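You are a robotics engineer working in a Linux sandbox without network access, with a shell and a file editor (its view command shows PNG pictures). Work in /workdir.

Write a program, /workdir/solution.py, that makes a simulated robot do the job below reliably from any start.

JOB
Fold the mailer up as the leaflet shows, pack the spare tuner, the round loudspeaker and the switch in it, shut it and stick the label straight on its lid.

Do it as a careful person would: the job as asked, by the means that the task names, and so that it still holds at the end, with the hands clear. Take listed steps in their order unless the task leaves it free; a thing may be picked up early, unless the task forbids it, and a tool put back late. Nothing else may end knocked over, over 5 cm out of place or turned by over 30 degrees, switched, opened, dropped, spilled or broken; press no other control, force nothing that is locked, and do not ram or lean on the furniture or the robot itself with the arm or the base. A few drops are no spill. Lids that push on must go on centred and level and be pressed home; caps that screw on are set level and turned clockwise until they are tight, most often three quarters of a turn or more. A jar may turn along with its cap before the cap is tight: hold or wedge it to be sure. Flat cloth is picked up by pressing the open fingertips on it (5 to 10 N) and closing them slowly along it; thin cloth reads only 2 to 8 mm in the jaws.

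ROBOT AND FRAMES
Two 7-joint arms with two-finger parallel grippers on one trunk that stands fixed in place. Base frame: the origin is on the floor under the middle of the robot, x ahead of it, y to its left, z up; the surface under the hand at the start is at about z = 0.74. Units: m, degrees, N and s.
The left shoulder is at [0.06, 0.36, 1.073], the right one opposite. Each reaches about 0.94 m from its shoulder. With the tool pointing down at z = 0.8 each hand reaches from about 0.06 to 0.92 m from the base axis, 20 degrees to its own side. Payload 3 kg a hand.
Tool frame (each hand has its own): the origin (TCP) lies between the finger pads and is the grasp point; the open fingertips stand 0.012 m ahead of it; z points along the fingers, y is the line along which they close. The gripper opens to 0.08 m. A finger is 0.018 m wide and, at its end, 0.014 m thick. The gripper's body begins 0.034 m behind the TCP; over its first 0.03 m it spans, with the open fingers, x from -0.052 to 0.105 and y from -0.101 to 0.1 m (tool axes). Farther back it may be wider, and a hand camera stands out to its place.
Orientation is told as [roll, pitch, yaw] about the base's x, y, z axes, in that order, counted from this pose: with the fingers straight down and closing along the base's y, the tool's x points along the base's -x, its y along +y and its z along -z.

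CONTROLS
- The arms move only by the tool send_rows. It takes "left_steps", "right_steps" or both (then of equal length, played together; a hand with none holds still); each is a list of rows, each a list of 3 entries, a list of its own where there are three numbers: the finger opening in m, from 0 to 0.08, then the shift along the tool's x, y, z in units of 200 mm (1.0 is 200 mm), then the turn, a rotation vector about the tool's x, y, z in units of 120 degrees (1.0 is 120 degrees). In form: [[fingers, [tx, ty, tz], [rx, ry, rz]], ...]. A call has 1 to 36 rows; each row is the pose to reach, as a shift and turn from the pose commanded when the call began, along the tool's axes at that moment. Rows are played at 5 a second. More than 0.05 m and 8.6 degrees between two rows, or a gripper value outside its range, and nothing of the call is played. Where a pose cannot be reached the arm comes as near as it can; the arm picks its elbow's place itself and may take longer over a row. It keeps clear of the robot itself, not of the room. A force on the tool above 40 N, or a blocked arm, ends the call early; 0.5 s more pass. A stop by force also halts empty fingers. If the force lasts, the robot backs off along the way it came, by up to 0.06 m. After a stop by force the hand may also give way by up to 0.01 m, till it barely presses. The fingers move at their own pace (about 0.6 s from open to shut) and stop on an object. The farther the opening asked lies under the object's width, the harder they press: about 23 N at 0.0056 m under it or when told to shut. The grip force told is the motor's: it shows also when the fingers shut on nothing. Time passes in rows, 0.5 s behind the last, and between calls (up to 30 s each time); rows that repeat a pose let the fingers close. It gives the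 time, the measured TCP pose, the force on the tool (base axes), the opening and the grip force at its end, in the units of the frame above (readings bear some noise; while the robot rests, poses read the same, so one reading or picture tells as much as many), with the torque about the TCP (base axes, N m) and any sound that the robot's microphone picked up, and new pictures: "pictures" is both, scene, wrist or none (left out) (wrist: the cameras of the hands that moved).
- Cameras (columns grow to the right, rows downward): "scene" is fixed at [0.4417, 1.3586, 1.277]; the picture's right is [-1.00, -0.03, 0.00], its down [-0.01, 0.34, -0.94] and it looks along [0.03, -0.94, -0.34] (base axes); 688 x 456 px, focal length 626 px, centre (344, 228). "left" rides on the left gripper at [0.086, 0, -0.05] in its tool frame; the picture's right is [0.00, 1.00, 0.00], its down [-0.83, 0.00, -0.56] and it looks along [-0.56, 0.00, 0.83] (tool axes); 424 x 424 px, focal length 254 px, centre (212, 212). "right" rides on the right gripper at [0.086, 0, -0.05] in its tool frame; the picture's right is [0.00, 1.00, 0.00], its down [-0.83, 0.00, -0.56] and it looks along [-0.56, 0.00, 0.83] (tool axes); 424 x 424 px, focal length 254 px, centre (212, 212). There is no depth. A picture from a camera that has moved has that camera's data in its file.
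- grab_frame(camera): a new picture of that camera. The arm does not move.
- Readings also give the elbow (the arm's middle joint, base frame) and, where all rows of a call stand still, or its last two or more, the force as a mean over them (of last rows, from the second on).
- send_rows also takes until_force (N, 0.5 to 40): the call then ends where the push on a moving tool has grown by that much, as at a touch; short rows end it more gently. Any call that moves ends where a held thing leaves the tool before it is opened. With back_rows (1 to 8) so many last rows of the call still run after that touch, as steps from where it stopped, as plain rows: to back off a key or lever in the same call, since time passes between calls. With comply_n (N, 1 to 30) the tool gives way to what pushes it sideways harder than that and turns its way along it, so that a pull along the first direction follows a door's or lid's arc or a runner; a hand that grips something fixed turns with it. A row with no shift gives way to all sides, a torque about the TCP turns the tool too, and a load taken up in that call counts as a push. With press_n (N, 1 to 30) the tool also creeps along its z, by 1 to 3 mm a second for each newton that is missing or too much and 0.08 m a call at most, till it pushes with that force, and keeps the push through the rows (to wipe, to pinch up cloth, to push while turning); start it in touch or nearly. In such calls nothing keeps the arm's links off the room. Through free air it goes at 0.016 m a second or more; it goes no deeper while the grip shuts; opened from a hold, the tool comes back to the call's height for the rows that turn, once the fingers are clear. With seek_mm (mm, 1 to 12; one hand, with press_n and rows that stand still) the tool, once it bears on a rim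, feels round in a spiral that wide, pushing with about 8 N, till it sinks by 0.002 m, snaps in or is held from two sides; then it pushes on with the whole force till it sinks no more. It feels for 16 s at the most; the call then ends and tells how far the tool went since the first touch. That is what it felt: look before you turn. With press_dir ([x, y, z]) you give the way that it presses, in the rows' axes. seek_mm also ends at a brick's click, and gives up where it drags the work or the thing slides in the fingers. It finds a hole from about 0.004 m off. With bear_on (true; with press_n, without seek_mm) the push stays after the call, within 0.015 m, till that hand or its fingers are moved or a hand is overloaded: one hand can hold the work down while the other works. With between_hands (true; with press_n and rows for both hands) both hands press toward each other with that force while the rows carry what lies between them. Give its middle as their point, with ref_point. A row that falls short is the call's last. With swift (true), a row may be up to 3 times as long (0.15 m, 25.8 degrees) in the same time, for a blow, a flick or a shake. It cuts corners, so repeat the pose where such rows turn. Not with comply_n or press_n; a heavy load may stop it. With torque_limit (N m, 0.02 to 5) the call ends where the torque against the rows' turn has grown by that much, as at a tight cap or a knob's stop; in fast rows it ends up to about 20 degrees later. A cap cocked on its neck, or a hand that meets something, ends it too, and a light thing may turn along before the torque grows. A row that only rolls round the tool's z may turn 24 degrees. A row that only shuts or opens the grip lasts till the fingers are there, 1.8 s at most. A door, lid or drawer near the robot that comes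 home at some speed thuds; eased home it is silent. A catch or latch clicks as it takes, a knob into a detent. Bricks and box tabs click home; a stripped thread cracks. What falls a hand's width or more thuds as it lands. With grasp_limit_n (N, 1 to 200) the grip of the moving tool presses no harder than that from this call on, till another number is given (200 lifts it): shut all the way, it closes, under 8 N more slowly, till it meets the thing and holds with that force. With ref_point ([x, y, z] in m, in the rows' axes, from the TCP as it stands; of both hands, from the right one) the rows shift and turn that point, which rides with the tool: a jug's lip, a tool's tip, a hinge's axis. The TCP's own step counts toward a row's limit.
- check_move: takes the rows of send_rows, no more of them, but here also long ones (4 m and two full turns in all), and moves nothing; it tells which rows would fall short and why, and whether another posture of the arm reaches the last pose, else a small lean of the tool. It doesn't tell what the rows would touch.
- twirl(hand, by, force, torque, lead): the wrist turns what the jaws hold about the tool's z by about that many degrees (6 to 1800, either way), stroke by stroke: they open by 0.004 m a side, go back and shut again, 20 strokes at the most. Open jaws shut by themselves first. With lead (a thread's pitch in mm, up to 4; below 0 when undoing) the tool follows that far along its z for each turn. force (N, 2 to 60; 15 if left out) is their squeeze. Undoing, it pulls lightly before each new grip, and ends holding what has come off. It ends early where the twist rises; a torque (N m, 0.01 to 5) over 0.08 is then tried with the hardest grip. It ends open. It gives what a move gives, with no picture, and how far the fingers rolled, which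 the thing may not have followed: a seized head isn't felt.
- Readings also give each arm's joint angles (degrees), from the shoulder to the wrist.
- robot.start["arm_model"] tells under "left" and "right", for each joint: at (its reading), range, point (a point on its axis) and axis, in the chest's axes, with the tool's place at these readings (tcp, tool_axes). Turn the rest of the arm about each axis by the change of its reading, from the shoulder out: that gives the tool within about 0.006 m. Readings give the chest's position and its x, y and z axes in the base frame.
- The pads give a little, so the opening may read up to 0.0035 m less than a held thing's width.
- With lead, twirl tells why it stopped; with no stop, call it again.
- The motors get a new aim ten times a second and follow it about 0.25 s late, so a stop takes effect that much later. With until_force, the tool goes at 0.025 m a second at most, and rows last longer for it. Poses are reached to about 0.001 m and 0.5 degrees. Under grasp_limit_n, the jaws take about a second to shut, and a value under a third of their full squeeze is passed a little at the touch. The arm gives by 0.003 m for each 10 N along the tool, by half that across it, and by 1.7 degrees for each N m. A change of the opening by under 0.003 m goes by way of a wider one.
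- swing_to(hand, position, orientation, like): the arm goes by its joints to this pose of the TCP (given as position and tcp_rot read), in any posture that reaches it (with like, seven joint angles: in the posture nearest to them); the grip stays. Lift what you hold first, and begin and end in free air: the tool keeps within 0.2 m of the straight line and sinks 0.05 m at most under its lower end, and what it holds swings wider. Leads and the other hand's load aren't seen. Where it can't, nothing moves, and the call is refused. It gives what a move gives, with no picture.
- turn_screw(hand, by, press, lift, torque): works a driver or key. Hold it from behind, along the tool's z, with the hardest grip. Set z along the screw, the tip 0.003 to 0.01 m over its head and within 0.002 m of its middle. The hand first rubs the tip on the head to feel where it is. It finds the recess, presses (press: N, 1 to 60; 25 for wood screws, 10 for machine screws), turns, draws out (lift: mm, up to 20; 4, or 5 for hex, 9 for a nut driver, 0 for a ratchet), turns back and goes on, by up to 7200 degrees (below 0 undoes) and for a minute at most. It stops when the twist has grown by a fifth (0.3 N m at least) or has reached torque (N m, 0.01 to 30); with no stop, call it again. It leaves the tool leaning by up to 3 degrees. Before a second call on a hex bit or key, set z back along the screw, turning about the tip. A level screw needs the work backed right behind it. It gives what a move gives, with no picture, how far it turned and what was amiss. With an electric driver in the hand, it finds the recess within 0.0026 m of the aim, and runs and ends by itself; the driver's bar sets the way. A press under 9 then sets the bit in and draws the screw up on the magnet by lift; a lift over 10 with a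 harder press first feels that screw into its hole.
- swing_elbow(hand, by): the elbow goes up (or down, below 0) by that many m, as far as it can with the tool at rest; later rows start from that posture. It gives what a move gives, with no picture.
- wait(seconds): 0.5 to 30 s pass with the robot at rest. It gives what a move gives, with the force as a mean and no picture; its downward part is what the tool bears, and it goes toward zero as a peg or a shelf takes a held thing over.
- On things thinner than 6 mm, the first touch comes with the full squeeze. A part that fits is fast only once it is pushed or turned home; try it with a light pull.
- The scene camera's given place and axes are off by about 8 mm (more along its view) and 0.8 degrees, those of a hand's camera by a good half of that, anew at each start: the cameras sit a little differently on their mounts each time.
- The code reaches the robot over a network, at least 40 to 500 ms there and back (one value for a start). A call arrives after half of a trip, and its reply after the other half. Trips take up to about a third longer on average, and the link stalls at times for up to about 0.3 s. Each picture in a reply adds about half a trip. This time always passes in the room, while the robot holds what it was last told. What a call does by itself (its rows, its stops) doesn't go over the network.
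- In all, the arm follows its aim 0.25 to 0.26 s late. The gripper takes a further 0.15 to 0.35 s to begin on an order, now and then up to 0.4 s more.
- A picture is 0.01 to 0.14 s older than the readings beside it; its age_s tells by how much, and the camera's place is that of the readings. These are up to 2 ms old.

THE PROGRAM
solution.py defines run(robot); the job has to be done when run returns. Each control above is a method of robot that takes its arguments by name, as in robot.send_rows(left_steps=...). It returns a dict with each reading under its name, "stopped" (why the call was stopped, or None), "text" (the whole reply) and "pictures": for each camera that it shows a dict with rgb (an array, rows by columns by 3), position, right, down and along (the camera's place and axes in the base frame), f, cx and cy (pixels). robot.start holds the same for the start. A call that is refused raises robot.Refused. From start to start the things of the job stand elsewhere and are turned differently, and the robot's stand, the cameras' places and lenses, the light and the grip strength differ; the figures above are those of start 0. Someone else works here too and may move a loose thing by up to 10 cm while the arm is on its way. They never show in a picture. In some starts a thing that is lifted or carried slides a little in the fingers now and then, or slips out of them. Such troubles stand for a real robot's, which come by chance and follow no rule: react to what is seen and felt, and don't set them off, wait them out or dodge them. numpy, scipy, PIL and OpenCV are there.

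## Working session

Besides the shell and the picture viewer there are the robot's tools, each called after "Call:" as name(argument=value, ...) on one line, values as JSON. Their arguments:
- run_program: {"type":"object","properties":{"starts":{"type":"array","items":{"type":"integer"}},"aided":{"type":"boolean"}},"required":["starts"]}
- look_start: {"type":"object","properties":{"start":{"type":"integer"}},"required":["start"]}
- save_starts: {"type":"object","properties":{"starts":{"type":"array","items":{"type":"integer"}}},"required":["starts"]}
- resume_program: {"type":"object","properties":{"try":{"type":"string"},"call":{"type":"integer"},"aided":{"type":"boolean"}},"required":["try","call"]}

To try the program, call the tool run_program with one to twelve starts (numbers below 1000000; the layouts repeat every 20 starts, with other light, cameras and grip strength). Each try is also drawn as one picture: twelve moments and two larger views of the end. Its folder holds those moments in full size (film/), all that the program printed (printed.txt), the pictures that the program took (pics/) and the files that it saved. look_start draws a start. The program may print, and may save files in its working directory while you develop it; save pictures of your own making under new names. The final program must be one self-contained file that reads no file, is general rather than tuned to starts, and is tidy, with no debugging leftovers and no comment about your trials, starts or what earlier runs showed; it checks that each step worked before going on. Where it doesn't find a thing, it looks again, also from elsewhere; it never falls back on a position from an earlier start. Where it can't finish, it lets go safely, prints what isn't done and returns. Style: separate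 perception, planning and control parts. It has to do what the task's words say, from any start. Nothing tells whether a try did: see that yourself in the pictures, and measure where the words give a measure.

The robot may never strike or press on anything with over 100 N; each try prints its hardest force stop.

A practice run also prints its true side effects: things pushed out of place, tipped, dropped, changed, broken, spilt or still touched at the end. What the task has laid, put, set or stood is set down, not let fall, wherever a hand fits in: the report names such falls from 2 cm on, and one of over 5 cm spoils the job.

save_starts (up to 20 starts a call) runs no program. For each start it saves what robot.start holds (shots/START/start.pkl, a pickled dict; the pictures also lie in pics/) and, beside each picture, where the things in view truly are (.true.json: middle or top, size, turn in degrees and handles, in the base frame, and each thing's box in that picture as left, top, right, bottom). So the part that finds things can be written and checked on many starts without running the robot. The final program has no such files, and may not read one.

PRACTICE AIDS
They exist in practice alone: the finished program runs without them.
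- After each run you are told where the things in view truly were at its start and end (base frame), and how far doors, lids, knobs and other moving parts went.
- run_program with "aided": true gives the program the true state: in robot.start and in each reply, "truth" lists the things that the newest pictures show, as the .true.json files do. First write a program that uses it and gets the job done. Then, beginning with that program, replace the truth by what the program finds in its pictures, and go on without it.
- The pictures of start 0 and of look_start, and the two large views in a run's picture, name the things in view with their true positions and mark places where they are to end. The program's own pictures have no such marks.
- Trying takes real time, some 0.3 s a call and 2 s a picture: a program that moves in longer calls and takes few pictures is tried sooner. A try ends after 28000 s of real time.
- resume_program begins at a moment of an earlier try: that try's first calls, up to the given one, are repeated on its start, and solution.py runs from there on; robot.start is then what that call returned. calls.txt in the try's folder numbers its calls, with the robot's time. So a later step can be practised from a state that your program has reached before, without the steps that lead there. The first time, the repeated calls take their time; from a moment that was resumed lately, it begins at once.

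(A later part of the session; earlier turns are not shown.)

```bash
cd /workdir; sed -n '1,250p;372,420p;486,519p' src/plan.py
```

```text
TIP, FINGER_X = 12.3, 8.6
HIGH = 285.0
STAND_X = 215.0
BACK_CHAIN = TUCK_Y + TUCK - BASE_Y
HAND_BODY = np.array([(x, y, -34) for x in (-18, 18) for y in (-101, -50, 50, 101)]
                     + [(x, y, -34) for x in (-52, 70, 105) for y in (-17, 17)]
                     + [(0, -103, -100), (0, 103, -100), (105, 0, -70)]
                     + [(46 * cos(a), 46 * sin(a), z) for a in range(0, 360, 90) for z in (-140, -215)])


def hand_points(poses):
    """The corners of the fingers, the gripper's body and the camera at these poses."""
    points = []
    for pose in poses:
        fingers = [(x, side * (pose[6] / 2 + thickness), z)
                   for x in (-FINGER_X, FINGER_X) for side in (-1, 1) for thickness, z in ((14, TIP), (26, -30))]
        points.append(pose[:3] + np.r_[HAND_BODY, fingers] @ tool_axes(pose[3:6]).T)
    return np.concatenate(points)


def card_points(angles):
    """Points along the rims of the mailer's panels, in its own frame."""
    return Thing(MAILER, Frame((0, 0, 0), 0), angles).rims()[::4, 0]


class Room:
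    """What stands round the mailer: blocks on the table, the leaflet, the wall on the right, the table's near edge."""

    def __init__(self, wall_y):
        self.blocks, self.leaflet, self.wall_y, self.edge_x = {}, None, wall_y, STAND_X

    def add(self, name, frame, half_x, half_y, height):
        self.blocks[name] = Frame((*frame.origin[:2], TABLE), frame.yaw), vec(half_x, half_y, height)

    def clearance(self, points):
        """How far each point is from the nearest obstacle; below zero inside of one."""
        distance = points[..., 1] - self.wall_y
        for frame, size in self.blocks.values():
            beyond = np.abs(frame.to_local(points)) - size
            distance = np.minimum(distance, np.linalg.norm(np.maximum(beyond, 0), axis=-1) + np.minimum(beyond.max(-1), 0))
        if self.leaflet is not None:
            x, y, z = np.moveaxis(self.leaflet.to_local(points), -1, 0)
            face = np.maximum(z * cos(LEAFLET_SLOPE) - y * sin(LEAFLET_SLOPE), z - 268)
            distance = np.minimum(distance, np.maximum(face, np.maximum(np.abs(x) - 215, y - 280)))
        return distance

    def crowding(self, points, origins, yaw):
        """For each origin of the mailer, a cost that rises as its points near an obstacle or its base the table's edge."""
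        placed = origins[:, None] + points @ yaw_matrix(yaw).T
        gap = np.minimum(self.clearance(placed), np.maximum(placed[..., 0] - STAND_X + 20, placed[..., 2] - TABLE)).min(1)
        margin = origins[:, 0] - BASE_X * abs(cos(yaw)) - BASE_Y * abs(sin(yaw)) - self.edge_x
        return 20 * np.logaddexp(0, -gap / 5) + 10 * np.logaddexp(0, -margin / 5)

    def drag_path(self, points, start, goal):
        """Frames that take the mailer with these points from start to goal, clear of what stands round it."""
        shift, swing = goal.origin - start.origin, wrap(goal.yaw - start.yaw)
        count = int(max(np.linalg.norm(shift) / 30, abs(swing) / 10)) + 1
        shares = np.r_[0, 0, np.linspace(0, 1, count + 1), 1, 1]
        offsets = np.stack(np.meshgrid(span(-150, 150, 15), span(-150, 150, 15), 0), -1).reshape(-1, 3)
        detours = ((offsets[:, None] - offsets) ** 2).sum(2) / 50 ** 2
        direct = np.linalg.norm(offsets, axis=1).argmin()
        costs, choices = np.where(np.arange(len(offsets)) == direct, 0, np.inf), []
        for share in shares[1:]:
            choices.append((costs + detours).argmin(1))
            costs = (costs + detours).min(1) + self.crowding(points, start.origin + share * shift + offsets,
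                                                             start.yaw + share * swing)
        frames, chosen = [], direct
        for share, choice in zip(shares[:0:-1], choices[::-1]):
            frames.append(Frame(start.origin + share * shift + offsets[chosen], start.yaw + share * swing))
            chosen = choice[chosen]
        return frames[::-1]


# Balls that fill an arm: along the forearm, across the wrist, and in the hand (their centres in the tool's frame).
HAND_BALLS = np.array([(0, 0, -207), (0, 0, -150), (0, -82, -88), (0, 0, -70), (0, 82, -88), (87, 0, -58), (0, 0, -15)])
BALLS = vec(65, 60, 55, 50, 50, 55, 55, 55, 58, 48, 28, 40, 28, 24, 40)


def gap_between(arms, others, hands=False):
    """For each outline of one arm, its gap to the outlines of the other; hand against hand counts only if asked."""
    gaps = np.linalg.norm(arms[:, None, :, None] - others[:, None], axis=4) - BALLS - BALLS[:, None]
    if not hands:
        gaps[..., -6:, -6:] = np.inf
    return gaps.min((1, 2, 3))


def wrist_middle(hand, point):
    """The azimuth in the middle of what the wrist can turn to, with the tool at this point."""
    return bearing(np.asarray(point[:2]) - SHOULDER[hand]) + (225.0 if hand == 'right' else 135.0)


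class ArmModel:
    """An arm's kinematics in the base frame, from the model that the robot tells at the start."""

    def __init__(self, start, hand):
        model, chest = start['arm_model'][hand], np.array(start['chest axes']).T
        origin = np.array(start['chest position'])
        self.hand = hand
        self.at, self.limits = np.array(model['at']), np.array(model['range'])
        self.points = 1000 * (np.array(model['point']) @ chest.T + origin)
        self.axes = np.array(model['axis']) @ chest.T
        self.tcp = 1000 * (chest @ model['tcp'] + origin)
        self.tool = chest @ np.array(model['tool_axes']).T

    def forward(self, joints):
        """For rows of joint angles: the joints' points with the TCP behind them, their axes, the tool's axes."""
        count = len(joints)
        rotation, shift, points, axes = np.tile(np.eye(3), (count, 1, 1)), np.zeros((count, 3)), [], []
        for k, (point, axis) in enumerate(zip(self.points, self.axes)):
            own = Rotation.from_rotvec(np.outer(np.radians(joints[:, k] - self.at[k]), axis)).as_matrix()
            points.append(rotation @ point + shift)
            axes.append(rotation @ axis)
            rotation = rotation @ own
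            shift = points[-1] - rotation @ point
        return np.stack(points + [rotation @ self.tcp + shift], 1), np.stack(axes, 1), rotation @ self.tool

    def outline(self, joints):
        """For rows of joint angles: the centres of the BALLS."""
        points, axes, tool = self.forward(np.atleast_2d(joints))
        wrist, tcp = points[:, 4], points[:, 7]
        return np.concatenate([np.linspace(points[:, 3], wrist, 6, axis=1),
                               wrist[:, None] + axes[:, 5, None] * vec(-80, 80)[:, None],
                               tcp[:, None] + HAND_BALLS @ tool.transpose(0, 2, 1)], 1)

    def approach(self, joints, pose, rounds):
        """Move by the least joint motion towards a pose, as the robot does; also gives points, Jacobians, misfits."""
        for _ in range(rounds):
            points, axes, tool = self.forward(joints)
            jacobian = np.concatenate([np.cross(axes, points[:, 7:] - points[:, :7]) / 1000, axes], 2)
            error = np.c_[(pose[:3] - points[:, 7]) / 1000,
                          Rotation.from_matrix(tool_axes(pose[3:6]) @ tool.transpose(0, 2, 1)).as_rotvec()]
            square = jacobian.transpose(0, 2, 1) @ jacobian + 1e-4 * np.eye(6)
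            step = np.degrees(jacobian @ np.linalg.solve(square, error[..., None]))[..., 0]
            joints = joints + step / np.maximum(1, np.abs(step).max(1, keepdims=True) / 30)
        return joints, points, jacobian, np.linalg.norm(error, axis=1)

    def strain(self, joints, points, jacobian, misfit, other, room):
        """How near each posture is to joint limits, singular poses, the other arm and the room."""
        margin = np.minimum(joints - self.limits[:, 0], self.limits[:, 1] - joints).min(1)
        weakest = np.linalg.svd(jacobian, compute_uv=False)[:, -1]
        balls = self.outline(joints)
        apart = np.full(len(joints), np.inf) if other is None else gap_between(balls, other)
        folded = (np.linalg.norm(balls - self.points[0], axis=2) - BALLS)[:, 5:].min(1)
        across = (np.linalg.norm(balls[..., :2] - SHOULDER[OTHER[self.hand]], axis=2) - BALLS).min(1)
        return np.c_[np.exp(np.minimum(9, (9 - margin) / 5)), np.exp((0.05 - weakest) / 0.025),
                     np.exp((15 - apart) / 15) + np.exp(np.minimum(9, -apart / 5)),
                     np.exp((room.wall_y + 130 - points[:, 2:7, 1].min(1)) / 12),
                     np.exp((20 - (room.clearance(balls) - BALLS)[:, :10].min(1)) / 10),
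                     np.exp((1130 - points[:, 3, 2]) / 40), np.exp((170 + SIDE[self.hand] * points[:, 3, 1]) / 40),
                     np.exp((172 - folded) / 12) + np.exp((105 - across) / 10),
                     np.abs(joints[:, 2]) / 400 + np.exp((np.abs(joints[:, 4]) - 145) / 20), 200 * misfit]

    def halfway(self, first, last):
        """A pose, with its joint angles, on the way between two postures, up and away from the trunk."""
        joints = (first + last)[None] / 2
        ends = self.forward(np.array([first, last]))[0][:, 7]
        tool = self.forward(joints)[2][0]
        point = np.r_[max(ends[:, 0].mean(), 480), ends[:, 1].mean(), ends[:, 2].max() + 20 + 70 * np.hypot(*tool[:2, 2])]
        pose = np.r_[point, posture_of(tool), 0]
        return pose, self.approach(joints, pose, 12)[0][0]

    def postures(self, poses, other, room):
        """The arm's ways of following the poses, the easiest first: the strain, and the joint angles along the way."""
        random = np.random.default_rng(0)
        heading = SIDE[self.hand] * bearing(poses[0][:2] - self.points[0, :2])
        swivel = random.uniform(-50, 90, 90)
        seeds = np.c_[heading - swivel, random.uniform(-10, 45, 90), swivel, np.full(90, 130),
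                      random.uniform(-140, 140, 90), random.uniform(-15, 80, 90), random.uniform(-200, 110, 90)]
        track, worst = [wrap(self.approach(seeds, poses[0], 25)[0], self.limits.mean(1))], 0
        for pose in dense(poses):
            state = self.approach(track[-1], pose, 3)
            track.append(state[0])
            worst = np.maximum(worst, self.strain(*state, other, room))
        track, ways = np.stack(track[1:], 1), []
        for k in worst.sum(1).argsort():
            if len(ways) < 4 and all(np.abs(track[k, 0] - joints[0]).max() > 25 for _, joints in ways):
                ways.append((worst[k].sum(), track[k]))
        self.worst = worst[worst.sum(1).argmin()]
        return ways


def stage_strain(room, models, stage):
    """The least strain with which the hands, one after the other, take up their work: {hand: poses}."""
    (first, poses), *rest = stage.items()
    options = []
    for strain, joints in models[first].postures(from_above(poses), None, room):
        if options and strain > min(options) - 1:
            break
        beside = models[first].outline(joints[-1])
        more = sum(models[hand].postures(from_above(poses), beside, room)[0][0] for hand, poses in rest)
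        options.append(strain + more)
    return min(options)


def dense(poses, step=35.0, angle=12.0):
    """The path with poses put in between, each azimuth reached the short way round."""
    out = [np.array(poses[0], float)]
    for pose in poses[1:]:
        pose = np.r_[pose[:3], wrap(pose[3], out[-1][3]), pose[4:]]
        change = pose - out[-1]
        count = int(np.ceil(max(np.linalg.norm(change[:3]) / step, np.linalg.norm(change[3:6]) / angle, 1e-6)))
        out.extend(np.linspace(out[-1], pose, count + 1)[1:])
    return np.array(out)


def raised(pose, height):
    return np.r_[pose[:2], max(pose[2], height), pose[3:]]


def from_above(poses):
    return np.array([raised(poses[0], TABLE + HIGH), *poses])


def on_side(side, poses):
    """Poses that were planned for the mailer's right, for the given side."""
    poses = np.array(poses, float)
    if side == 'left':
        poses[..., [0, 5]] *= -1
        poses[..., 3] = 180 - poses[..., 3]
    return poses


def best_place(room, models, start, angles, work, avoid):
    """Where there is room for the mailer, and for each stage of the hands' work: {hand: poses}."""
    def nearness(place):
        return np.exp(-(((places - place) / (50, 60, 1, 15)) ** 2).sum(1))

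    points = np.concatenate([card_points(angles), *[hand_points(poses) for stage in work for poses in stage.values()]])
    points = points[np.unique(np.round(points / 6), axis=0, return_index=True)[1]]
    origins = np.stack(np.meshgrid(span(330, 570, 15), span(-240, 210, 15), TABLE), -1).reshape(-1, 3)
    liking = (((origins[:, :2] - (490, 0)) / (150, 250)) ** 2).sum(1) + np.linalg.norm(origins - start.origin, axis=1) / 500
    yaws = span(-130, -50, 10)
    places = np.concatenate([np.c_[origins, np.full(len(origins), yaw)] for yaw in yaws])
    costs = np.concatenate([room.crowding(points, origins, yaw) + liking + ((yaw + 90) / 30) ** 2 for yaw in yaws])
    costs += sum(10 * nearness(np.r_[frame.origin, frame.yaw]) for frame in avoid)
    shunned, options = np.zeros(len(costs)), []
    for _ in range(12):
        k = (costs + shunned).argmin()
        frame = Frame(places[k, :3], places[k, 3])
        strains = [stage_strain(room, models, {hand: frame.place(poses) for hand, poses in stage.items()}) for stage in work]
        options.append((costs[k] + sum(strains), frame))
        log('     place', places[k], 'cost %.1f' % costs[k], 'crowd %.1f' % room.crowding(points, places[k:k + 1, :3], places[k, 3])[0], np.array(strains))
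        shunned += sum(strains) * nearness(places[k])
        if (costs + shunned).min() > min(cost for cost, _ in options) - 0.6 * sum(map(len, work)):
            break
    return min(options, key=lambda option: option[0])[1]


    'tuner': dict(width=40, over=5, posture=(-90, 0, -14), grips=[(0, 17, (-46.5, -8)), (180, -17, (-46.5, -8))]),
    'switch': dict(width=23, over=6, posture=(-90, 0, 14), grips=[(180, 0, (52.5, -25)), (0, 6, (52.5, -14))]),
}


def carry_path(hand, name, grip, part, box):
    """In the mailer's frame: from the jaws round the part, low over the table and over the wall, to the mailer's floor."""
    width, over, posture, grips = PARTS[name].values()
    facing, along, (x, y) = grips[grip]
    point = part.frame.to_base((along, 0, over + max(part.angles.get('lift', 0), 0)))
    azimuth = wrap(part.frame.yaw + facing, wrist_middle(hand, point))
    pick = make_pose(point, (azimuth, posture[1], 0), min(80, width + 34), (0, 0, TIP))
    away = np.r_[point[:2] - SHOULDER[hand], 0]
    distance = np.linalg.norm(away)
    pick = swung(pick, point, np.cross((0, 0, 1), away) / distance, np.clip((305 - distance) / 5, 0, 8))
    pick[3] = wrap(pick[3], azimuth)
    pick = box.local(pick)
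    if posture[2]:
        inward = np.sign(x) * width / 2
        place = make_pose((x - inward, y - along * cos(facing), CARD + 0.5), posture, pick[6], (0, inward, TIP + over))
    else:
        place = raised(make_pose((x, y, CARD + over), posture, pick[6], (0, 0, TIP)), 28.5)
    place[3] = wrap(place[3] + box.yaw, wrist_middle(hand, box.origin)) - box.yaw
    side = np.sign(pick[0])
    low = max(62, pick[2] + 25) if side < 0 else 110
    beside = np.r_[side * 255, -40, low, place[3:]]
    corner = np.r_[side * max(abs(pick[0]), 255), pick[1], low, 0.7 * pick[3:] + 0.3 * place[3:]]
    return np.array([pick, raised(pick, low), *np.linspace(corner, beside, 3), np.r_[side * 200, -40, 94, place[3:]],
                     raised(place, 94), place])


def part_grips(room, models, name, part, box):
    """The ways to carry a part, the easiest first: the hand and the grip."""
    options = []
    for hand in HANDS:
        for grip in range(len(PARTS[name]['grips'])):
            poses = from_above(box.place(carry_path(hand, name, grip, part, box)))
            options.append((models[hand].postures(poses, None, room)[0][0] + 0.1 * grip + 2 * (hand == 'right'), hand, grip))
        if min(options)[0] < 3:
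            break
    log('   part grips', [(round(float(c), 1), *r) for c, *r in sorted(options)[:3]])
    return [option[1:] for option in sorted(options)]


def in_the_way(box, point):
    """Whether the open mailer would meet a hand that reaches down to this point."""
    x, y = np.abs(box.to_local(point)[0]), box.to_local(point)[1]
    return np.hypot(max(x - 127, 0), y - 56) < 125 or np.hypot(max(x - BASE_X, 0), max(abs(y) - BASE_Y, 0)) < 70



def label_work(hand, swing):
    """In the mailer's frame: where one hand lays the label on the lid, and where the other presses it on."""
    slope = np.interp(abs(swing), (0, 30, 50), (36, 39, 46))
    return {hand: [LABEL_PLACE.place(shifted(label_pose(slope, swing, 16, 20), y=-2, z=9, grip=0))],
            OTHER[hand]: [LABEL_PLACE.place(press_pose(0, 14, (90 - swing / 2, 28, 0), 14, 1))]}


def label_path(slope, swing, label):
    """In the base frame: from well clear of the trunk to the label's edge, up from the feeder, and back."""
    before, taken = label.place(label_approach(slope, swing)[[1, -1]])
    clear = np.r_[max(before[0], 500), max(before[1], -330), TABLE + 190, before[3:]]
    return np.array([clear, raised(before, TABLE + 150), before, taken, raised(taken, TABLE + 150), clear])


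def label_grips(room, models, label, box):
    """The ways to hold the label, the easiest first: the hand, its slope and its swing."""
    options = []
    for hand in HANDS:
        for size, slopes in ((0.1, (34, 44, 54)), (30, (37, 46, 56)), (50, (46, 56))):
            for swing in (size, -size):
                laying = stage_strain(room, models, {who: box.place(poses) for who, poses in label_work(hand, swing).items()})
                for slope in slopes:
                    path = label_path(slope, swing, label)
                    cost = models[hand].postures(from_above(path), None, room)[0][0]
                    options.append((cost + laying / 2 + slope / 20 + (size / 40) ** 3, hand, slope, swing))
    log('   label grips', [(round(float(c), 1), *r) for c, *r in sorted(options)[:5]])
    return [option[1:] for option in sorted(options)[:8]]


def view_pose(target, distance, posture):
    """The hand's camera looks at the target with the part of its picture that the fingers leave free."""
    return make_pose(target, posture, 80, vec(86, 0, -50) + distance * vec(-sin(22), 0, cos(22)))
```

```bash
cd /workdir; grep -h "part grips" runs/08[0-3]_start*/log.txt | cut -c1-90 | awk '{print $0}' | sed 's/.*part grips//' | sort | uniq | tail -50 | cut -c1-70; cat dev/x9.py; sed -n 368,375p src/plan.py; sed -n 353,361p src/plan.py
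```

```text
 [(0.4, 'left', 1), (0.5, 'left', 0)]
 [(0.5, 'left', 0), (1.0, 'left', 1)]
 [(0.5, 'left', 1), (0.7, 'left', 0)]
 [(0.6, 'left', 0), (0.6, 'left', 1)]
 [(0.6, 'left', 0), (0.7, 'left', 1), (0.9, 'left', 2)]
 [(0.6, 'left', 0), (0.7, 'left', 1)]
 [(0.6, 'left', 0), (0.8, 'left', 1)]
 [(0.6, 'left', 1), (2.3, 'left', 0)]
 [(0.7, 'left', 0), (0.7, 'left', 1), (0.9, 'left', 3)]
 [(0.7, 'left', 0), (0.8, 'left', 1)]
 [(0.7, 'left', 0), (0.9, 'left', 1)]
 [(0.7, 'left', 0), (1.0, 'left', 2), (1.1, 'left', 1)]
 [(0.8, 'left', 0), (0.8, 'left', 1), (1.0, 'left', 3)]
 [(0.8, 'left', 0), (0.8, 'left', 1)]
 [(0.8, 'left', 0), (0.9, 'left', 2), (1.1, 'left', 1)]
 [(0.8, 'left', 0), (0.9, 'left', 2), (1.3, 'left', 1)]
 [(0.8, 'left', 0), (1.1, 'left', 1), (1.5, 'left', 3)]
 [(0.8, 'left', 1), (0.8, 'left', 0), (1.0, 'left', 3)]
 [(0.8, 'left', 1), (0.9, 'left', 0)]
 [(0.9, 'left', 0), (1.0, 'left', 1), (1.2, 'left', 2)]
 [(0.9, 'left', 0), (1.2, 'left', 2), (1.4, 'left', 1)]
 [(0.9, 'left', 0), (1.2, 'left', 2), (1.5, 'left', 1)]
 [(0.9, 'left', 0), (1.5, 'left', 1)]
 [(1.0, 'left', 0), (1.1, 'left', 2), (1.4, 'left', 1)]
 [(1.0, 'left', 0), (1.3, 'left', 2), (1.3, 'left', 1)]
 [(1.2, 'left', 0), (5.7, 'left', 1)]
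 [(1.8, 'left', 3), (5.1, 'left', 1), (18.7, 'left', 2)]
 [(1.9, 'left', 3), (6.5, 'left', 1), (16.4, 'left', 2)]
 [(11.6, 'left', 0), (11.9, 'left', 1), (52.6, 'right', 1)]
 [(20.1, 'left', 3), (21.8, 'left', 1), (27.8, 'left', 0)]
 [(62.0, 'right', 0), (92.2, 'right', 1), (187.7, 'left', 0)]
 [(62.4, 'right', 0), (109.4, 'right', 1), (175.8, 'left', 0)]
 [(63.0, 'right', 0), (92.1, 'right', 1), (185.8, 'left', 0)]
 [(63.3, 'right', 0), (81.6, 'right', 1), (180.2, 'left', 0)]
 [(63.8, 'right', 0), (88.5, 'right', 1), (179.9, 'left', 0)]
 [(66.9, 'right', 0), (71.8, 'right', 1), (183.0, 'left', 0)]
 [(7.9, 'left', 1), (8.7, 'left', 0), (12.3, 'right', 1)]
 [(8.7, 'left', 0), (8.7, 'left', 1), (16.4, 'right', 1)]
exec(open('/workdir/dev/pl.py').read())
import pickle
def log(*a): print(*a)
d='/workdir/runs/081_start29'
m=[json.loads(l) for l in open(d+'/marks.txt')]
s=[x for x in m if x['name']=='pack the tuner'][0]; s0=[x for x in m if x['name']=='pack the loudspeaker'][0]
start=pickle.load(open('/workdir/shots/9/start.pkl','rb'))
models={h:ArmModel(start,h) for h in HANDS}
box=Frame(*s['box']); room=Room(s['wall']); room.leaflet=Frame(*s['leaflet']); board=Frame(*s['board'])
t=[v for k,v in s0['truth'].items() if k.endswith('loudspeaker')]
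print(box.origin,box.yaw,s['aim'],s['angles'],[x['centre'] for x in t])
part=Frame((*box.to_base((-393.7,-92.3,0))[:2],746),0)
M=models['left']
path=box.place(carry_path('left','loudspeaker',3,part,box))
ways=M.postures(from_above(np.r_[path,[s['aim']['left']]]),None,room)
for st,j in ways: print(st,j[0].round(),j[-1].round())
j0=ways[0][1][-1]
pose=view_pose(board.origin,340,(180,-10,0)); w=M.postures([pose],None,room)
for st,j in w: print('view',st,j[0].round())
j1=w[0][1][0]
J=np.linspace(j0,j1,21); pts,_,tool=M.forward(J)
balls=M.outline(J); card=np.linalg.norm(balls[:,:,None]-box.to_base(card_points(s['angles'])),axis=3).min(2)-BALLS
for k in range(21):
    P=np.r_[pts[k,7],posture_of(tool[k]),80]
    hp=box.to_local(hand_points([P])); 
    print(k,box.local(P).round(),card[k].min().round(),card[k].argmin(),hp[hp[:,2].argmin()].round())
# Per part: its width in the jaws, how high over its bottom the fingertips stand, the hand's posture in the mailer,
# and the grips: the camera's side as seen from the part, the jaws' place along the part, the part's place in the mailer.
PARTS = {
    'loudspeaker': dict(width=33, over=10, posture=(-90, 12, 0), grips=[(a, 0, (8, 9)) for a in (180, 135, 225, 90)]),
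    'tuner': dict(width=40, over=5, posture=(-90, 0, -14), grips=[(0, 17, (-46.5, -8)), (180, -17, (-46.5, -8))]),
    'switch': dict(width=23, over=6, posture=(-90, 0, 14), grips=[(180, 0, (52.5, -25)), (0, 6, (52.5, -14))]),
}

def front_hold(hand, x, lean):
    """The open jaws stand astride the front wall, towards the hand's own side."""
    return on_side(hand, make_pose((x, -BASE_Y, 42), (0, lean, 0), 44))


def side_hold(hand):
    return on_side(hand, make_pose((BASE_X - 3.5, -28, 42), (-90, 22, 0), 34))
```

```bash
cd /workdir; cat dev/dbg.py; cat dev/x10.py; cat dev/sum.sh dev/lg.sh
```

```text
import json
np.set_printoptions(precision=1, suppress=True, linewidth=200)
def log(*a):
    with open('log.txt', 'a') as f: print(*a, file=f)
DIG = [0]; TRUTH = {}; CALL = [0]; STATE = {}; SEEN = {}
_note = Arms.note
def note(self, r):
    CALL[0] += 1
    extra = [l for l in r['text'].split('\n') if not (l.split(':')[0].replace('left_', '').replace('right_', '') in ('clock', 'position', 'tcp_rot', 'ft_force', 'mean force', 'moment', 'gripper_width', 'gripper_force', 'joint angles', 'elbow', 'chest position', 'chest axes', 'taken', 'stops so far', 'still pressing with', 'head pan, tilt', 'hardest press of base, trunk or arm so far') or 'joints allow' in l)]
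    if extra: log('  #', CALL[0], ' | '.join(extra)[:300])
    for t in r.get('truth') or []: TRUTH[t['name']] = t; SEEN[t['name']] = CALL[0]
    return _note(self, r)
Arms.note = note
_follow = Arms.can_follow
def follow(self, *a): CALL[0] += 1; return _follow(self, *a)
Arms.can_follow = follow
_swing = Arms.swing
def swing(self, *a):
    was = {k: np.array(t['centre']) for k, t in TRUTH.items() if 'centre' in t and SEEN[k] == CALL[0]}; j = self.joints(a[0])
    ok = _swing(self, *a); CALL[0] += REFUSED * (not ok)
    for k, c in was.items():
        if k in ('mailer', 'label feeder', 'order board') and np.linalg.norm(TRUTH[k]['centre'] - c) > 0.003: log('   BAD SWING', CALL[0], k, 1000 * (TRUTH[k]['centre'] - c), a[0], j, self.joints(a[0]))
    return ok
Arms.swing = swing; REFUSED = 1
def panel_points(n, a, p): return MAILER.bent({n: np.array(p, float)}, a)[n]
def short(n): return ''.join(x[0] for x in n.split())
def true_angles(): return {n[7:]: t['now'] for n, t in TRUTH.items() if 'now' in t and n.startswith('mailer ')}
def angles():
    return ' '.join(short(n) + ('' if SEEN['mailer ' + n] == CALL[0] else '?') + f"={a:.0f}" for n, a in sorted(true_angles().items()) if abs(a) > 2.5 and SEEN['mailer ' + n] == CALL[0])
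def true_box():
    A = [(0, 0)]; B = [TRUTH['mailer']['centre'][:2]]
    piv = {'front wall': (0, -53.5), 'back wall': (0, 53.5), 'left outer wall': (-93.2, 0), 'right outer wall': (93.2, 0)}
    cur = true_angles()
    for sd, sg in SIDE.items():
        piv.update({sd + ' back ear': (sg * 90, 81.8), sd + ' front ear': (sg * 90, -81.8), sd + ' inner wall': (sg * 155.1, 0), sd + ' wall top': (sg * 148.2, 0), sd + ' lid wing': (sg * 82, 158.7)})
    piv.update({'lid': (0, 108.5), 'tuck flap': (0, 212)})
    for n, p in piv.items():
        if SEEN.get('mailer ' + n) == SEEN['mailer']:
            q = n; ok = True
            while PANELS[q][0] != 'base':
                q = PANELS[q][0]; ok &= SEEN.get('mailer ' + q) == SEEN['mailer']
            if ok: A.append(panel_points(n, cur, (*p, 1.5))[:2]); B.append(TRUTH['mailer ' + n]['pivot'][:2])
    A = np.array(A); B = np.array(B) * 1000; a = A - A.mean(0); b = B - B.mean(0)
    yaw = np.degrees(np.arctan2((a[:, 0] * b[:, 1] - a[:, 1] * b[:, 0]).sum(), (a * b).sum())) if len(A) > 3 else TRUTH['mailer']['yaw']
    o = B.mean(0) - yaw_matrix(yaw)[:2, :2] @ A.mean(0)
    return Frame((*o, 740), yaw)
def offset(job):
    t = true_box(); d = job.box.to_local(t.origin)
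    return f"d({d[0]:.1f},{d[1]:.1f},{wrap(t.yaw - job.box.yaw):.1f})"
def report(self, tag, hand=None, picture=None):
    if picture and TRUTH:
        for p in picture.split(): self.arms.look(p)
    s = f'[{CALL[0]}] {tag}'
    for h in (hand or '').split():
        s += f' {h[0]}:{self.box.local(self.arms.pose(h))[:3]} F{self.force(h)} g{self.arms.opening(h):.1f}'
    if 'mailer' in TRUTH: s += f" | {offset(self)} z{TRUTH['mailer']['centre'][2] * 1000 - 741.5:.0f} " + angles()
    log(re.sub(r'\[ +', '[', re.sub(' +', ' ', s)))
Worker.report = report
def dump(job):
    f = lambda t: t and [t.origin.tolist(), t.yaw]
    return dict(call=CALL[0], clock=job.arms.reading['clock'], aim={h: job.arms.aim[h].tolist() for h in HANDS}, box=f(job.box), truth=TRUTH, angles=job.angles, mounts={h: m.tolist() for h, m in job.mounts.items()},
                board=f(job.board), label=f(job.label), leaflet=f(job.room.leaflet), edge=job.room.edge_x, wall=job.room.wall_y, extra={k: v for k, v in vars(job).items() if k in ('glare',)})
def mark(job, name):
    with open('marks.txt', 'a') as f: print(json.dumps(dict(dump(job), name=name), default=float), file=f)
    log('==', name, 'call', CALL[0], 'clock', job.arms.reading['clock'])
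def located(self, views, mailer):
    s = f'[{CALL[0]}] LOCATED {agreement(views, mailer):.2f} '; E = mailer.angles
    with open('looks.txt', 'a') as f: print(json.dumps(dict(dump(self), true=[true_box().origin.tolist(), true_box().yaw] if TRUTH else None, before=BEFORE, places=[v.position.tolist() for v in views]), default=float), file=f)
    if 'mailer' in TRUTH:
        T = true_angles(); t = true_box(); d = mailer.frame.to_local(t.origin)
        s += f"d({d[0]:.1f},{d[1]:.1f},{wrap(t.yaw - mailer.frame.yaw):.1f}) " + ' '.join(f"{short(n)}={T[n]:.0f}/{E.get(n, 0):.0f}" for n in T if n in BEFORE['doubtful'] or abs(T[n] - E.get(n, 0)) > 15)
        if np.linalg.norm(d) > 3 or abs(wrap(t.yaw - mailer.frame.yaw)) > 2: s += ' BAD BOX'
    else: s += ' '.join(f'{short(n)}={E.get(n, 0):.0f}' for n in BEFORE['doubtful'])
    log(s)
Job.located = located; BEFORE = {}; _locate = Job.locate
def locate(self, hand, doubtful=()):
    BEFORE.update(box=[self.box.origin.tolist(), self.box.yaw], angles=dict(self.angles), doubtful=list(doubtful)); return _locate(self, hand, doubtful)
Job.locate = locate
def begin(robot):
    job = Job(robot)
    if robot.start['clock'] > 5:
        STATE.update(min(STATES, key=lambda s: sum(np.linalg.norm(np.array(s['aim'][h][:3]) - job.arms.aim[h][:3]) for h in HANDS) + abs(s.get('clock', robot.start['clock']) - robot.start['clock']))); CALL[0] = STATE['call']
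        TRUTH.update(STATE['truth']); SEEN.update({n: -1 for n in TRUTH})
        job.arms.aim = {h: np.array(v) for h, v in STATE['aim'].items()}; job.box = Frame(*STATE['box']); job.angles = STATE['angles']
        for h in HANDS: job.mounts[h][:] = STATE['mounts'][h]
        vars(job).update(STATE.get('extra', {}))
        job.room.wall_y = STATE['wall']; job.furnish(Frame(*STATE['board']), Frame(*STATE['label']), Frame(*STATE['leaflet']), STATE['edge'])
    for t in robot.start.get('truth') or []: TRUTH[t['name']] = t; SEEN[t['name']] = CALL[0]
    return job
def planned(self, hand, joints, strain):
    if strain > 2: log('   posture', hand, joints.round(), 'strain %.1f' % strain, self.models[hand].worst)
Worker.planned = planned
def true_part(name):
    t = [v for k, v in TRUTH.items() if k.endswith(name)][0]
    return Frame((t['centre'][0] * 1000, t['centre'][1] * 1000, t['foot_top_z'][0] * 1000), t['yaw'] + (90 if name == 'tuner' else 0))
def part_seen(self, name, part):
    if TRUTH: t = true_part(name); log('   seen', name, t.to_local(part.frame.origin), round(wrap(part.frame.yaw - t.yaw), 1))
def part_left(self, name):
    if TRUTH: t = true_part(name); log('   lies', name, self.box.to_local(t.origin), round(wrap(t.yaw - self.box.yaw)))
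def label_report(self, tag, hand, F=None, look=True):
    F = F or self.label; A = self.arms
    s = f'[{CALL[0]}] {A.reading["clock"]} {tag} {F.local(A.pose(hand))[:3]} F{F.axes.T @ A.force(hand)} g{A.opening(hand):.1f}'
    if TRUTH and look:
        A.look(hand); t = TRUTH['label']; s += f" label {F.to_local(vec(*t['centre']) * 1000)} {wrap(t['yaw'] - F.yaw):.0f} tilt {t.get('tilt')} {t['foot_top_z']}"
    log(s)
Job.part_seen = part_seen; Job.part_left = part_left; Job.label_report = label_report
exec(open('/workdir/dev/pl.py').read())
exec(open('/workdir/src/ctl.py').read()+open('/workdir/src/steps.py').read())
def log(*a): print(*a)
import types
def setup(d,title,k=0):
    s=[x for x in map(json.loads,open(d+'/marks.txt')) if title in x['name']][0]
    L=[json.loads(l) for l in open(d+'/looks.txt')][-1]
    j=Job.__new__(Job); j.room=Room(s['wall']); j.box=Frame(*L['true']); j.furnish(Frame(*s['board']),Frame(*s['label']),Frame(*s['leaflet']),s['edge'])
    M={h:np.array(s['mounts'][h]) for h in HANDS}
    return j,{int(v.name.split('/')[-1][:3]):v for v in views_of(d,M)},L
if __name__=='__main__':
  for d,name,ns in (('081_start30','tuner',(542,546,549,552,556,560,563)),('081_start29','switch',(491,495,499,502,505,509,513,516))):
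    j,V,L=setup('/workdir/runs/'+d,'pack the '+name); print(d,[t['centre'] for k,t in L['truth'].items() if k.endswith(name)])
    for n in ns:
        v=V[n]; mid=v.ground([212,160],TABLE); t=time.time()
        p=spot_part([v],name,mid,320,j.level,0.0)
        print(n,p and (p.frame.origin,round(p.frame.yaw),round(agreement([v],p,tolerance=3),2)),round(time.time()-t,1),'covered',covered_area(v,j.box))
        if name=='switch' and p: along_lever([v],p)
# sum.sh run [pattern]
for x in /workdir/runs/$1*; do echo "#### $(basename $x)"; grep -E "${2:-BAD|TROUBLE|GAVE|check|  #|clicks [01]|dabbed|laid}" $x/log.txt | grep -v "held thing left\|heard\|# [0-9]* hardest\|changed by as much" | sed 's/ \+/ /g; s/the force on the tool passed its limit at 40 N.*measured one/40N/; s/approached as far as the arm can//' | cut -c1-${W:-170} | head -${N:-14}; tail -n 5 $x/printed.txt | grep -A5 -i "error\|Traceback"; done
# lg.sh dir from-title [n lines]
grep -v "place \[\|# [0-9]* hardest" /workdir/runs/$1/log.txt | sed 's/ \+/ /g; s/the force on the tool passed its limit at 40 N.*measured one/40N/; s/approached as far as the arm can//; s/; the commanded pose.*//' | sed -n "/== $2/,\$p" | cut -c1-${W:-200} | head -${3:-40}
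```

```bash
cd /workdir; cat src/percep.py
```

```text
class View:
    """A hand camera's picture. `mount` is how the camera sits off its told place, and how its blur shifts edges."""

    def __init__(self, picture, mount):
        self.mount = mount
        self.position = 1000 * np.array(picture['position'])
        self.axes = np.array([picture['right'], picture['down'], picture['along']])
        self.lens = np.array([[picture['f'], 0, picture['cx'] - 0.5], [0, picture['f'], picture['cy'] - 0.5], [0, 0, 1]])
        self.rgb = np.float32(picture['rgb'])
        rows, columns = np.indices(self.rgb.shape[:2])
        self.blind = (rows > 280) & (np.abs(columns - picture['cx']) > 90)
        self.blind[[0, -1]] = self.blind[:, [0, -1]] = True

    def camera(self, mount=None):
        """The projection matrix and the camera's true place."""
        mount = self.mount if mount is None else mount
        return self.lens @ turn(mount[3:6], 1) @ self.axes, self.position + mount[:3] @ self.axes

    def project(self, points, mount=None):
        matrix, position = self.camera(mount)
        scaled = (points - position) @ matrix.T
        return scaled[..., :2] / np.maximum(scaled[..., 2:], 20)

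    def ground(self, pixels, height):
        """The points at this height that these pixels show."""
        matrix, position = self.camera()
        rays = np.insert(np.asarray(pixels, float), 2, 1, -1) @ np.linalg.inv(matrix).T
        return position + rays * ((height - position[2]) / rays[..., 2])[..., None]

    def channel(self, blend, blur):
        """A blend of the log colours; not a number where the fingers are."""
        return np.where(self.blind, np.nan, np.log(cv2.GaussianBlur(self.rgb, (0, 0), blur) + 6) @ np.float32(blend))


def sample(image, pixels):
    pixels = np.float32(pixels)
    return cv2.remap(image, pixels[..., 0], pixels[..., 1], cv2.INTER_LINEAR, borderMode=cv2.BORDER_REPLICATE)


def silhouette(view, thing):
    """The rim points on the thing's outline in this view: their indices, their pixels and the outward normals."""
    pixels = view.project(thing.rims())
    corner = np.clip(pixels.min((0, 1)), -400, 400) - 8
    mask = np.zeros(np.int32(np.clip(pixels.max((0, 1)) - corner + 9, 9, 1200))[::-1], np.uint8)
    for faces in thing.faces():
        lower, upper = np.int32(8 * (view.project(faces) - corner))
        for polygon in (lower, upper, *np.stack([lower, upper, np.roll(upper, 1, 0), np.roll(lower, 1, 0)], 1)):
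            cv2.fillPoly(mask, [polygon], 255, shift=3)
    along = pixels[:, 2] - pixels[:, 1]
    normals = along[:, ::-1] * (1, -1) / (np.linalg.norm(along, axis=1, keepdims=True) + 1e-9)
    index, normals = np.tile(np.arange(len(pixels)), 2), np.r_[normals, -normals]
    face = np.int32(((pixels[index, 1] - pixels[index, 0]) * normals).sum(1) > 0)
    probes = pixels[index, face, None] - corner + normals[:, None] * vec(-2, 2.5, 5)[:, None]
    inside, *outside = sample(mask, probes).T > 127
    keep = inside & ~np.any(outside, 0)
    return (index[keep], face[keep]), pixels[index, face][keep], normals[keep]


def search(views, thing, xs, ys, yaws, reach, level=None):
    """The place on this grid at which the thing's outline shows the most contrast, probed `reach` mm to either side."""
    origins = np.stack(np.meshgrid(xs, ys, thing.frame.origin[2]), -1).reshape(-1, 3)
    if level:
        origins[:, 2] = level(origins)
        origins = origins[np.isfinite(origins[:, 2])]
    scores = np.zeros((len(yaws), len(origins)))
    for view in views:
        index, pixels, normals = silhouette(view, thing)
        points = thing.rims()[index]
        outward = view.ground(pixels + normals, points[:, 2]) - points
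        outward *= reach / np.linalg.norm(outward, axis=1, keepdims=True)
        probes = thing.frame.to_local([points - outward, points + outward])[:, ::len(points) // 100 + 1]
        image, (matrix, position) = view.channel(thing.shape.blend, 0.7 + reach / 10), view.camera()
        shifts = np.float32(matrix @ (origins - position).T)
        for k, yaw in enumerate(yaws):
            u, v, w = np.float32(matrix @ yaw_matrix(yaw) @ probes.reshape(-1, 3).T)[..., None] + shifts[:, None]
            w = np.maximum(w, 20)
            inside, outside = np.split(cv2.remap(image, u / w, v / w, cv2.INTER_NEAREST, borderMode=cv2.BORDER_REPLICATE), 2)
            scores[k] += np.nan_to_num(np.clip(inside - outside, -0.4, 0.4)).mean(0)
    k, best = np.unravel_index(scores.argmax(), scores.shape)
    return Thing(thing.shape, Frame(origins[best], yaws[k]), thing.angles)


def narrow(views, thing, shift, swing, step):
    """Search round the thing's place, so far and by so many degrees to either side."""
    (x, y, _), yaw = thing.frame.origin, thing.frame.yaw
    radius = np.linalg.norm((thing.rims() - thing.frame.origin)[..., :2], axis=2).mean()
    return search(views, thing, span(x - shift, x + shift, step), span(y - shift, y + shift, step),
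                  span(yaw - swing, yaw + swing, np.degrees(step / radius)), step)


def edges(view, thing, radius):
    """For the outline's points in sight: their indices, the normals, how far out the edge is, and its contrast."""
    index, pixels, normals = silhouette(view, thing)
    offsets = np.arange(-radius - 3, radius + 3.1, 0.5)
    lines = pixels[:, None] + offsets[:, None] * normals[:, None]
    beside = [lines + side * normals[:, None, ::-1] * (1, -1) for side in (-1.2, 0, 1.2)]
    image = view.channel(thing.shape.blend, 0.7)
    profile = np.mean([sample(image, line) for line in beside], 0)
    colours = np.mean([sample(view.rgb, line) for line in beside], 0)
    contrast = np.nan_to_num(profile[:, 2:-10] - profile[:, 10:-2])
    rough = (contrast * np.exp(-0.5 * (offsets[6:-6] / (radius + 1)) ** 2)).argmax(1)
    rows, window = np.arange(len(rough))[:, None], rough[:, None] + np.arange(1, 11)
    steep = np.linalg.norm(colours[rows, window + 1] - colours[rows, window], axis=2)
    weight = np.maximum(steep - 0.4 * steep.max(1, keepdims=True), 1e-6) ** 2
    found = (weight * (offsets[window] + 0.25)).sum(1) / weight.sum(1)
    seen = np.isfinite(profile).all(1)
    return ((index[0][seen], index[1][seen]), pixels[seen], normals[seen], found[seen],
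            contrast[rows[:, 0], rough][seen])


MOUNT_SPREAD = vec(5, 5, 5, 0.6, 0.6, 0.6, 0.5)


def fit(views, thing, slack=(), calibrate=False, radii=(6, 4, 3, 2, 2)):
    """Move the thing, and bend the creases named in `slack`, till its outline meets the edges in all the views."""
    slack, shape, guess = dict(slack), thing.shape, thing
    mounts = list({id(view.mount): view.mount for view in views}.values()) if calibrate else []
    spread = np.r_[30, 30, 10, list(slack.values()), np.tile(MOUNT_SPREAD, len(mounts))]
    values = np.concatenate([np.zeros(3 + len(slack)), *mounts])

    def unpack(values):
        angles = {name: guess.angles.get(name, 0.0) + change for name, change in zip(slack, values[3:])}
        trial = dict(zip(map(id, mounts), values[3 + len(slack):].reshape(-1, len(MOUNT_SPREAD))))
        return Thing(shape, guess.frame.moved(values[0], values[1], 0, values[2]), {**guess.angles, **angles}), trial

    def misfits(values, found):
        thing, trial = unpack(values)
        rims, parts = thing.rims(), []
        for view, (index, pixels, normals, offsets, contrast) in zip(views, found):
            mount = trial.get(id(view.mount), view.mount)
            error = ((view.project(rims[index], mount) - pixels) * normals).sum(1) + mount[6] - offsets
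            parts.append(error[contrast > 0.15])
        return np.concatenate([*parts, values / spread])

    for radius in radii:
        found = [edges(view, thing, radius) for view in views]
        values = optimize.least_squares(misfits, values, args=(found,), loss='cauchy', f_scale=radius / 4,
                                        x_scale=spread, diff_step=None, max_nfev=5).x
        thing, trial = unpack(values)
        for mount in mounts:
            mount[:] = trial[id(mount)]
    return thing


def agreement(views, thing, panels=None, tolerance=1.5):
    """Of the outline's points in sight (on these panels), the share that has an edge close by."""
    close = []
    for view in views:
        index, _, _, offsets, contrast = edges(view, thing, 2)
        chosen = np.isin(thing.shape.owner[index[0]], panels or list(thing.shape.panels))
        close.extend(((np.abs(offsets - view.mount[6]) < tolerance) & (contrast > 0.15))[chosen])
    return sum(close) / (len(close) + 5)


def find_blank(views):
    blank = Thing(BLANK, Frame((450, 0, TABLE), -90))
    blank = search(views, blank, span(250, 700, 10), span(-350, 350, 10), np.arange(0, 360, 5), 10)
    return narrow(views, blank, 12, 5, 4)


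def find_board(views):
    board = Thing(BOARD, Frame((500, 350, TABLE), 0))
    board = search(views, board, span(250, 850, 8), span(100, 650, 8), np.arange(0, 180, 5), 8)
    return fit(views, narrow(views, board, 9, 5, 3))


def find_label(views):
    """The label on its feeder; it juts out towards the robot."""
    label = Thing(LABEL, Frame((450, -350, TABLE + FEEDER.thickness), -90))
    label = search(views, label, span(230, 700, 5), span(-620, -50, 5), span(-160, -20, 7), 5)
    return fit(views, narrow(views, label, 6, 7, 2), radii=(4, 3, 2, 2))


def find_leaflet(views):
    leaflet = Thing(LEAFLET, Frame((680, 0, TABLE), -90), {'slab': LEAFLET_SLOPE})
    leaflet = search(views, leaflet, span(520, 900, 8), span(-320, 320, 10), span(-126, -54, 2), 10)
    return fit(views, narrow(views, leaflet, 12, 2, 4))


def confirm(views, thing, least=0.7):
    """The thing, fitted to these views, if they show it about there."""
    thing = fit(views, thing, radii=(5, 3, 2, 2))
    return thing if agreement(views, thing, tolerance=3) > least else None


def best_bend(views, thing, name):
    """The thing with this crease at the angle that gives its outline the most contrast."""
    images, options = [view.channel(thing.shape.blend, 1.0) for view in views], []
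    for angle in range(0, 101, 4):
        bent, score = Thing(thing.shape, thing.frame, {**thing.angles, name: angle}), 0.0
        for view, image in zip(views, images):
            _, pixels, normals = silhouette(view, bent)
            inside, outside = sample(image, [pixels - 3 * normals, pixels + 3 * normals])
            score += np.nansum(np.clip(inside - outside, -0.3, 0.3) - 0.1)
        options.append((score - abs(angle - thing.angles.get(name, 0)) / 100, bent))
    return max(options, key=lambda option: option[0])[1]


def ear_angle(views, mailer, name):
    """An ear that is folded in lies inside the outline, but shows its corrugated rim there; otherwise it counts as flat."""
    _, _, (way, _), outline = PANELS[name]
    rim = [(way * reach, np.sign(outline[0][1]) * 104, CARD / 2) for reach in span(98, 118, 2)]
    images = [cv2.morphologyEx(np.nan_to_num(view.channel(LIGHT, 0.6)), cv2.MORPH_GRADIENT, np.ones((5, 5))) for view in views]
    options = [(0.25, 0)]
    for angle in range(80, 111, 3):
        points = mailer.frame.to_base(MAILER.bent({name: rim}, {**mailer.angles, name: angle})[name])
        options.append((min(sample(image, view.project(points)[None]).mean() for view, image in zip(views, images)), 95))
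    return max(options)[1]


def find_mailer(views, mailer, doubtful):
    """The partly folded mailer: near its last place or, failing that, farther off and with other angles."""
    ears = [name for name in doubtful if name.endswith('ear')]
    doubtful = [name for name in doubtful if name not in ears]
    slack = {name: 5.0 for name in PANELS
             if name in doubtful or mailer.angles.get(name) and not name.endswith(('ear', 'top', 'inner wall'))}
    if 'back wall' in slack:
        slack.update({'lid': 3.0, 'tuck flap': 3.0})
    guesses = [({}, (16, 6, 4)), ({}, (130, 40, 8))]
    guesses += [({name: angle}, (130, 40, 8)) for name in doubtful for angle in (0, 25, 50, 80)]
    if 'back wall' in doubtful:
        guesses.insert(1, ({'base': 19, 'back wall': 19}, (24, 8, 4)))
    options = []
    for angles, extent in (*guesses, ({}, (260, 90, 9))):
        found = narrow(views, Thing(MAILER, mailer.frame, {**mailer.angles, **angles}), *extent)
        for name in doubtful:
            found = best_bend(views, found, name)
        found = fit(views, found, slack, radii=(9, 6, 4, 3, 2, 2))
        options.append((agreement(views, found), found))
        if options[-1][0] > 0.7:
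            break
    found = max(options, key=lambda option: option[0])[1]
    found.angles.update({name: ear_angle(views, found, name) for name in ears})
    return found


def confirm_part(views, name, guess):
    """The part about there, in the shape that fits best: as it was thought to lie or, failing that, leaning on something."""
    def score(part):
        return agreement(views, part, tolerance=max(1.5, 520 / np.linalg.norm(views[0].position - part.frame.origin)))

    for slack, least in (({}, 0.7), ({'lift': 8, 'roll': 10, 'pitch': 10}, 0.55)):
        options = [narrow(views, Thing(shape, guess.frame, guess.angles), 6, 10, 2) for shape in PART_SHAPES[name]]
        part = max((fit(views, option, slack, radii=(5, 3, 2, 2)) for option in options), key=score)
        log('     fit', name, len(slack), '%.2f' % score(part))
        if score(part) > least:
            return part
    return None


def spot_part(views, name, middle, reach, level):
    """Something of a part's shape within reach of a point; `level` tells how high the ground is at given places."""
    part = Thing(PART_SHAPES[name][-1], Frame((*middle[:2], TABLE), 0))
    xs, ys = (span(value - reach, value + reach, 4) for value in middle[:2])
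    yaws = [0] if name == 'loudspeaker' else range(0, 180, 10)
    return confirm_part(views, name, search(views, part, xs, ys, yaws, 4, level))


def find_part(views, name, middle, reach, level):
    part = spot_part(views, name, middle, reach, level)
    return along_lever(views, part) if part and name == 'switch' else part


def along_lever(views, switch):
    """The switch with its x axis along its orange lever, if it shows one."""
    ends = switch.frame.to_base([[(way * x, y, 11) for x in range(18, 31) for y in range(-6, 7)] for way in (1, -1)])
    colours = np.nan_to_num([sample(view.channel(ORANGE, 0.7), view.project(ends)) for view in views])
    ahead, behind = np.percentile(colours, 85, axis=2).mean(0)
    log('   lever %.2f %.2f' % (ahead, behind))
    switch.frame = switch.frame.moved(yaw=180 * (behind > ahead))
    return switch if abs(ahead - behind) > 0.6 else None


def covered_area(view, box):
    """How many square millimetres inside the mailer have not the card's colour."""
    grid = np.stack(np.meshgrid(span(-80, 80, 1), span(-49, 49, 1), 12), -1)[:, :, 0]
    colours = sample(view.channel(UNLIKE_CARD, 1), view.project(box.to_base(grid)))
    return np.sum(colours > np.nanpercentile(colours, 30) + 0.3)


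def table_edge(views, axis, places, along):
    """Of these places on an axis, the one where the table's red-brown begins."""
    points = np.stack(np.meshgrid(places, along, TABLE, indexing='ij'), -1)[:, :, 0][..., [axis, 1 - axis, 2]]
    step = 10 * np.eye(3)[axis]
    gains = []
    for view in views:
        image = view.channel(RED, 1.2)
        gains.append(sample(image, view.project(points + step)) - sample(image, view.project(points - step)))
    gains = np.nan_to_num(np.clip(np.concatenate(gains, 1), -0.3, 0.3)).sum(1)
    return places[gains.argmax()]
```

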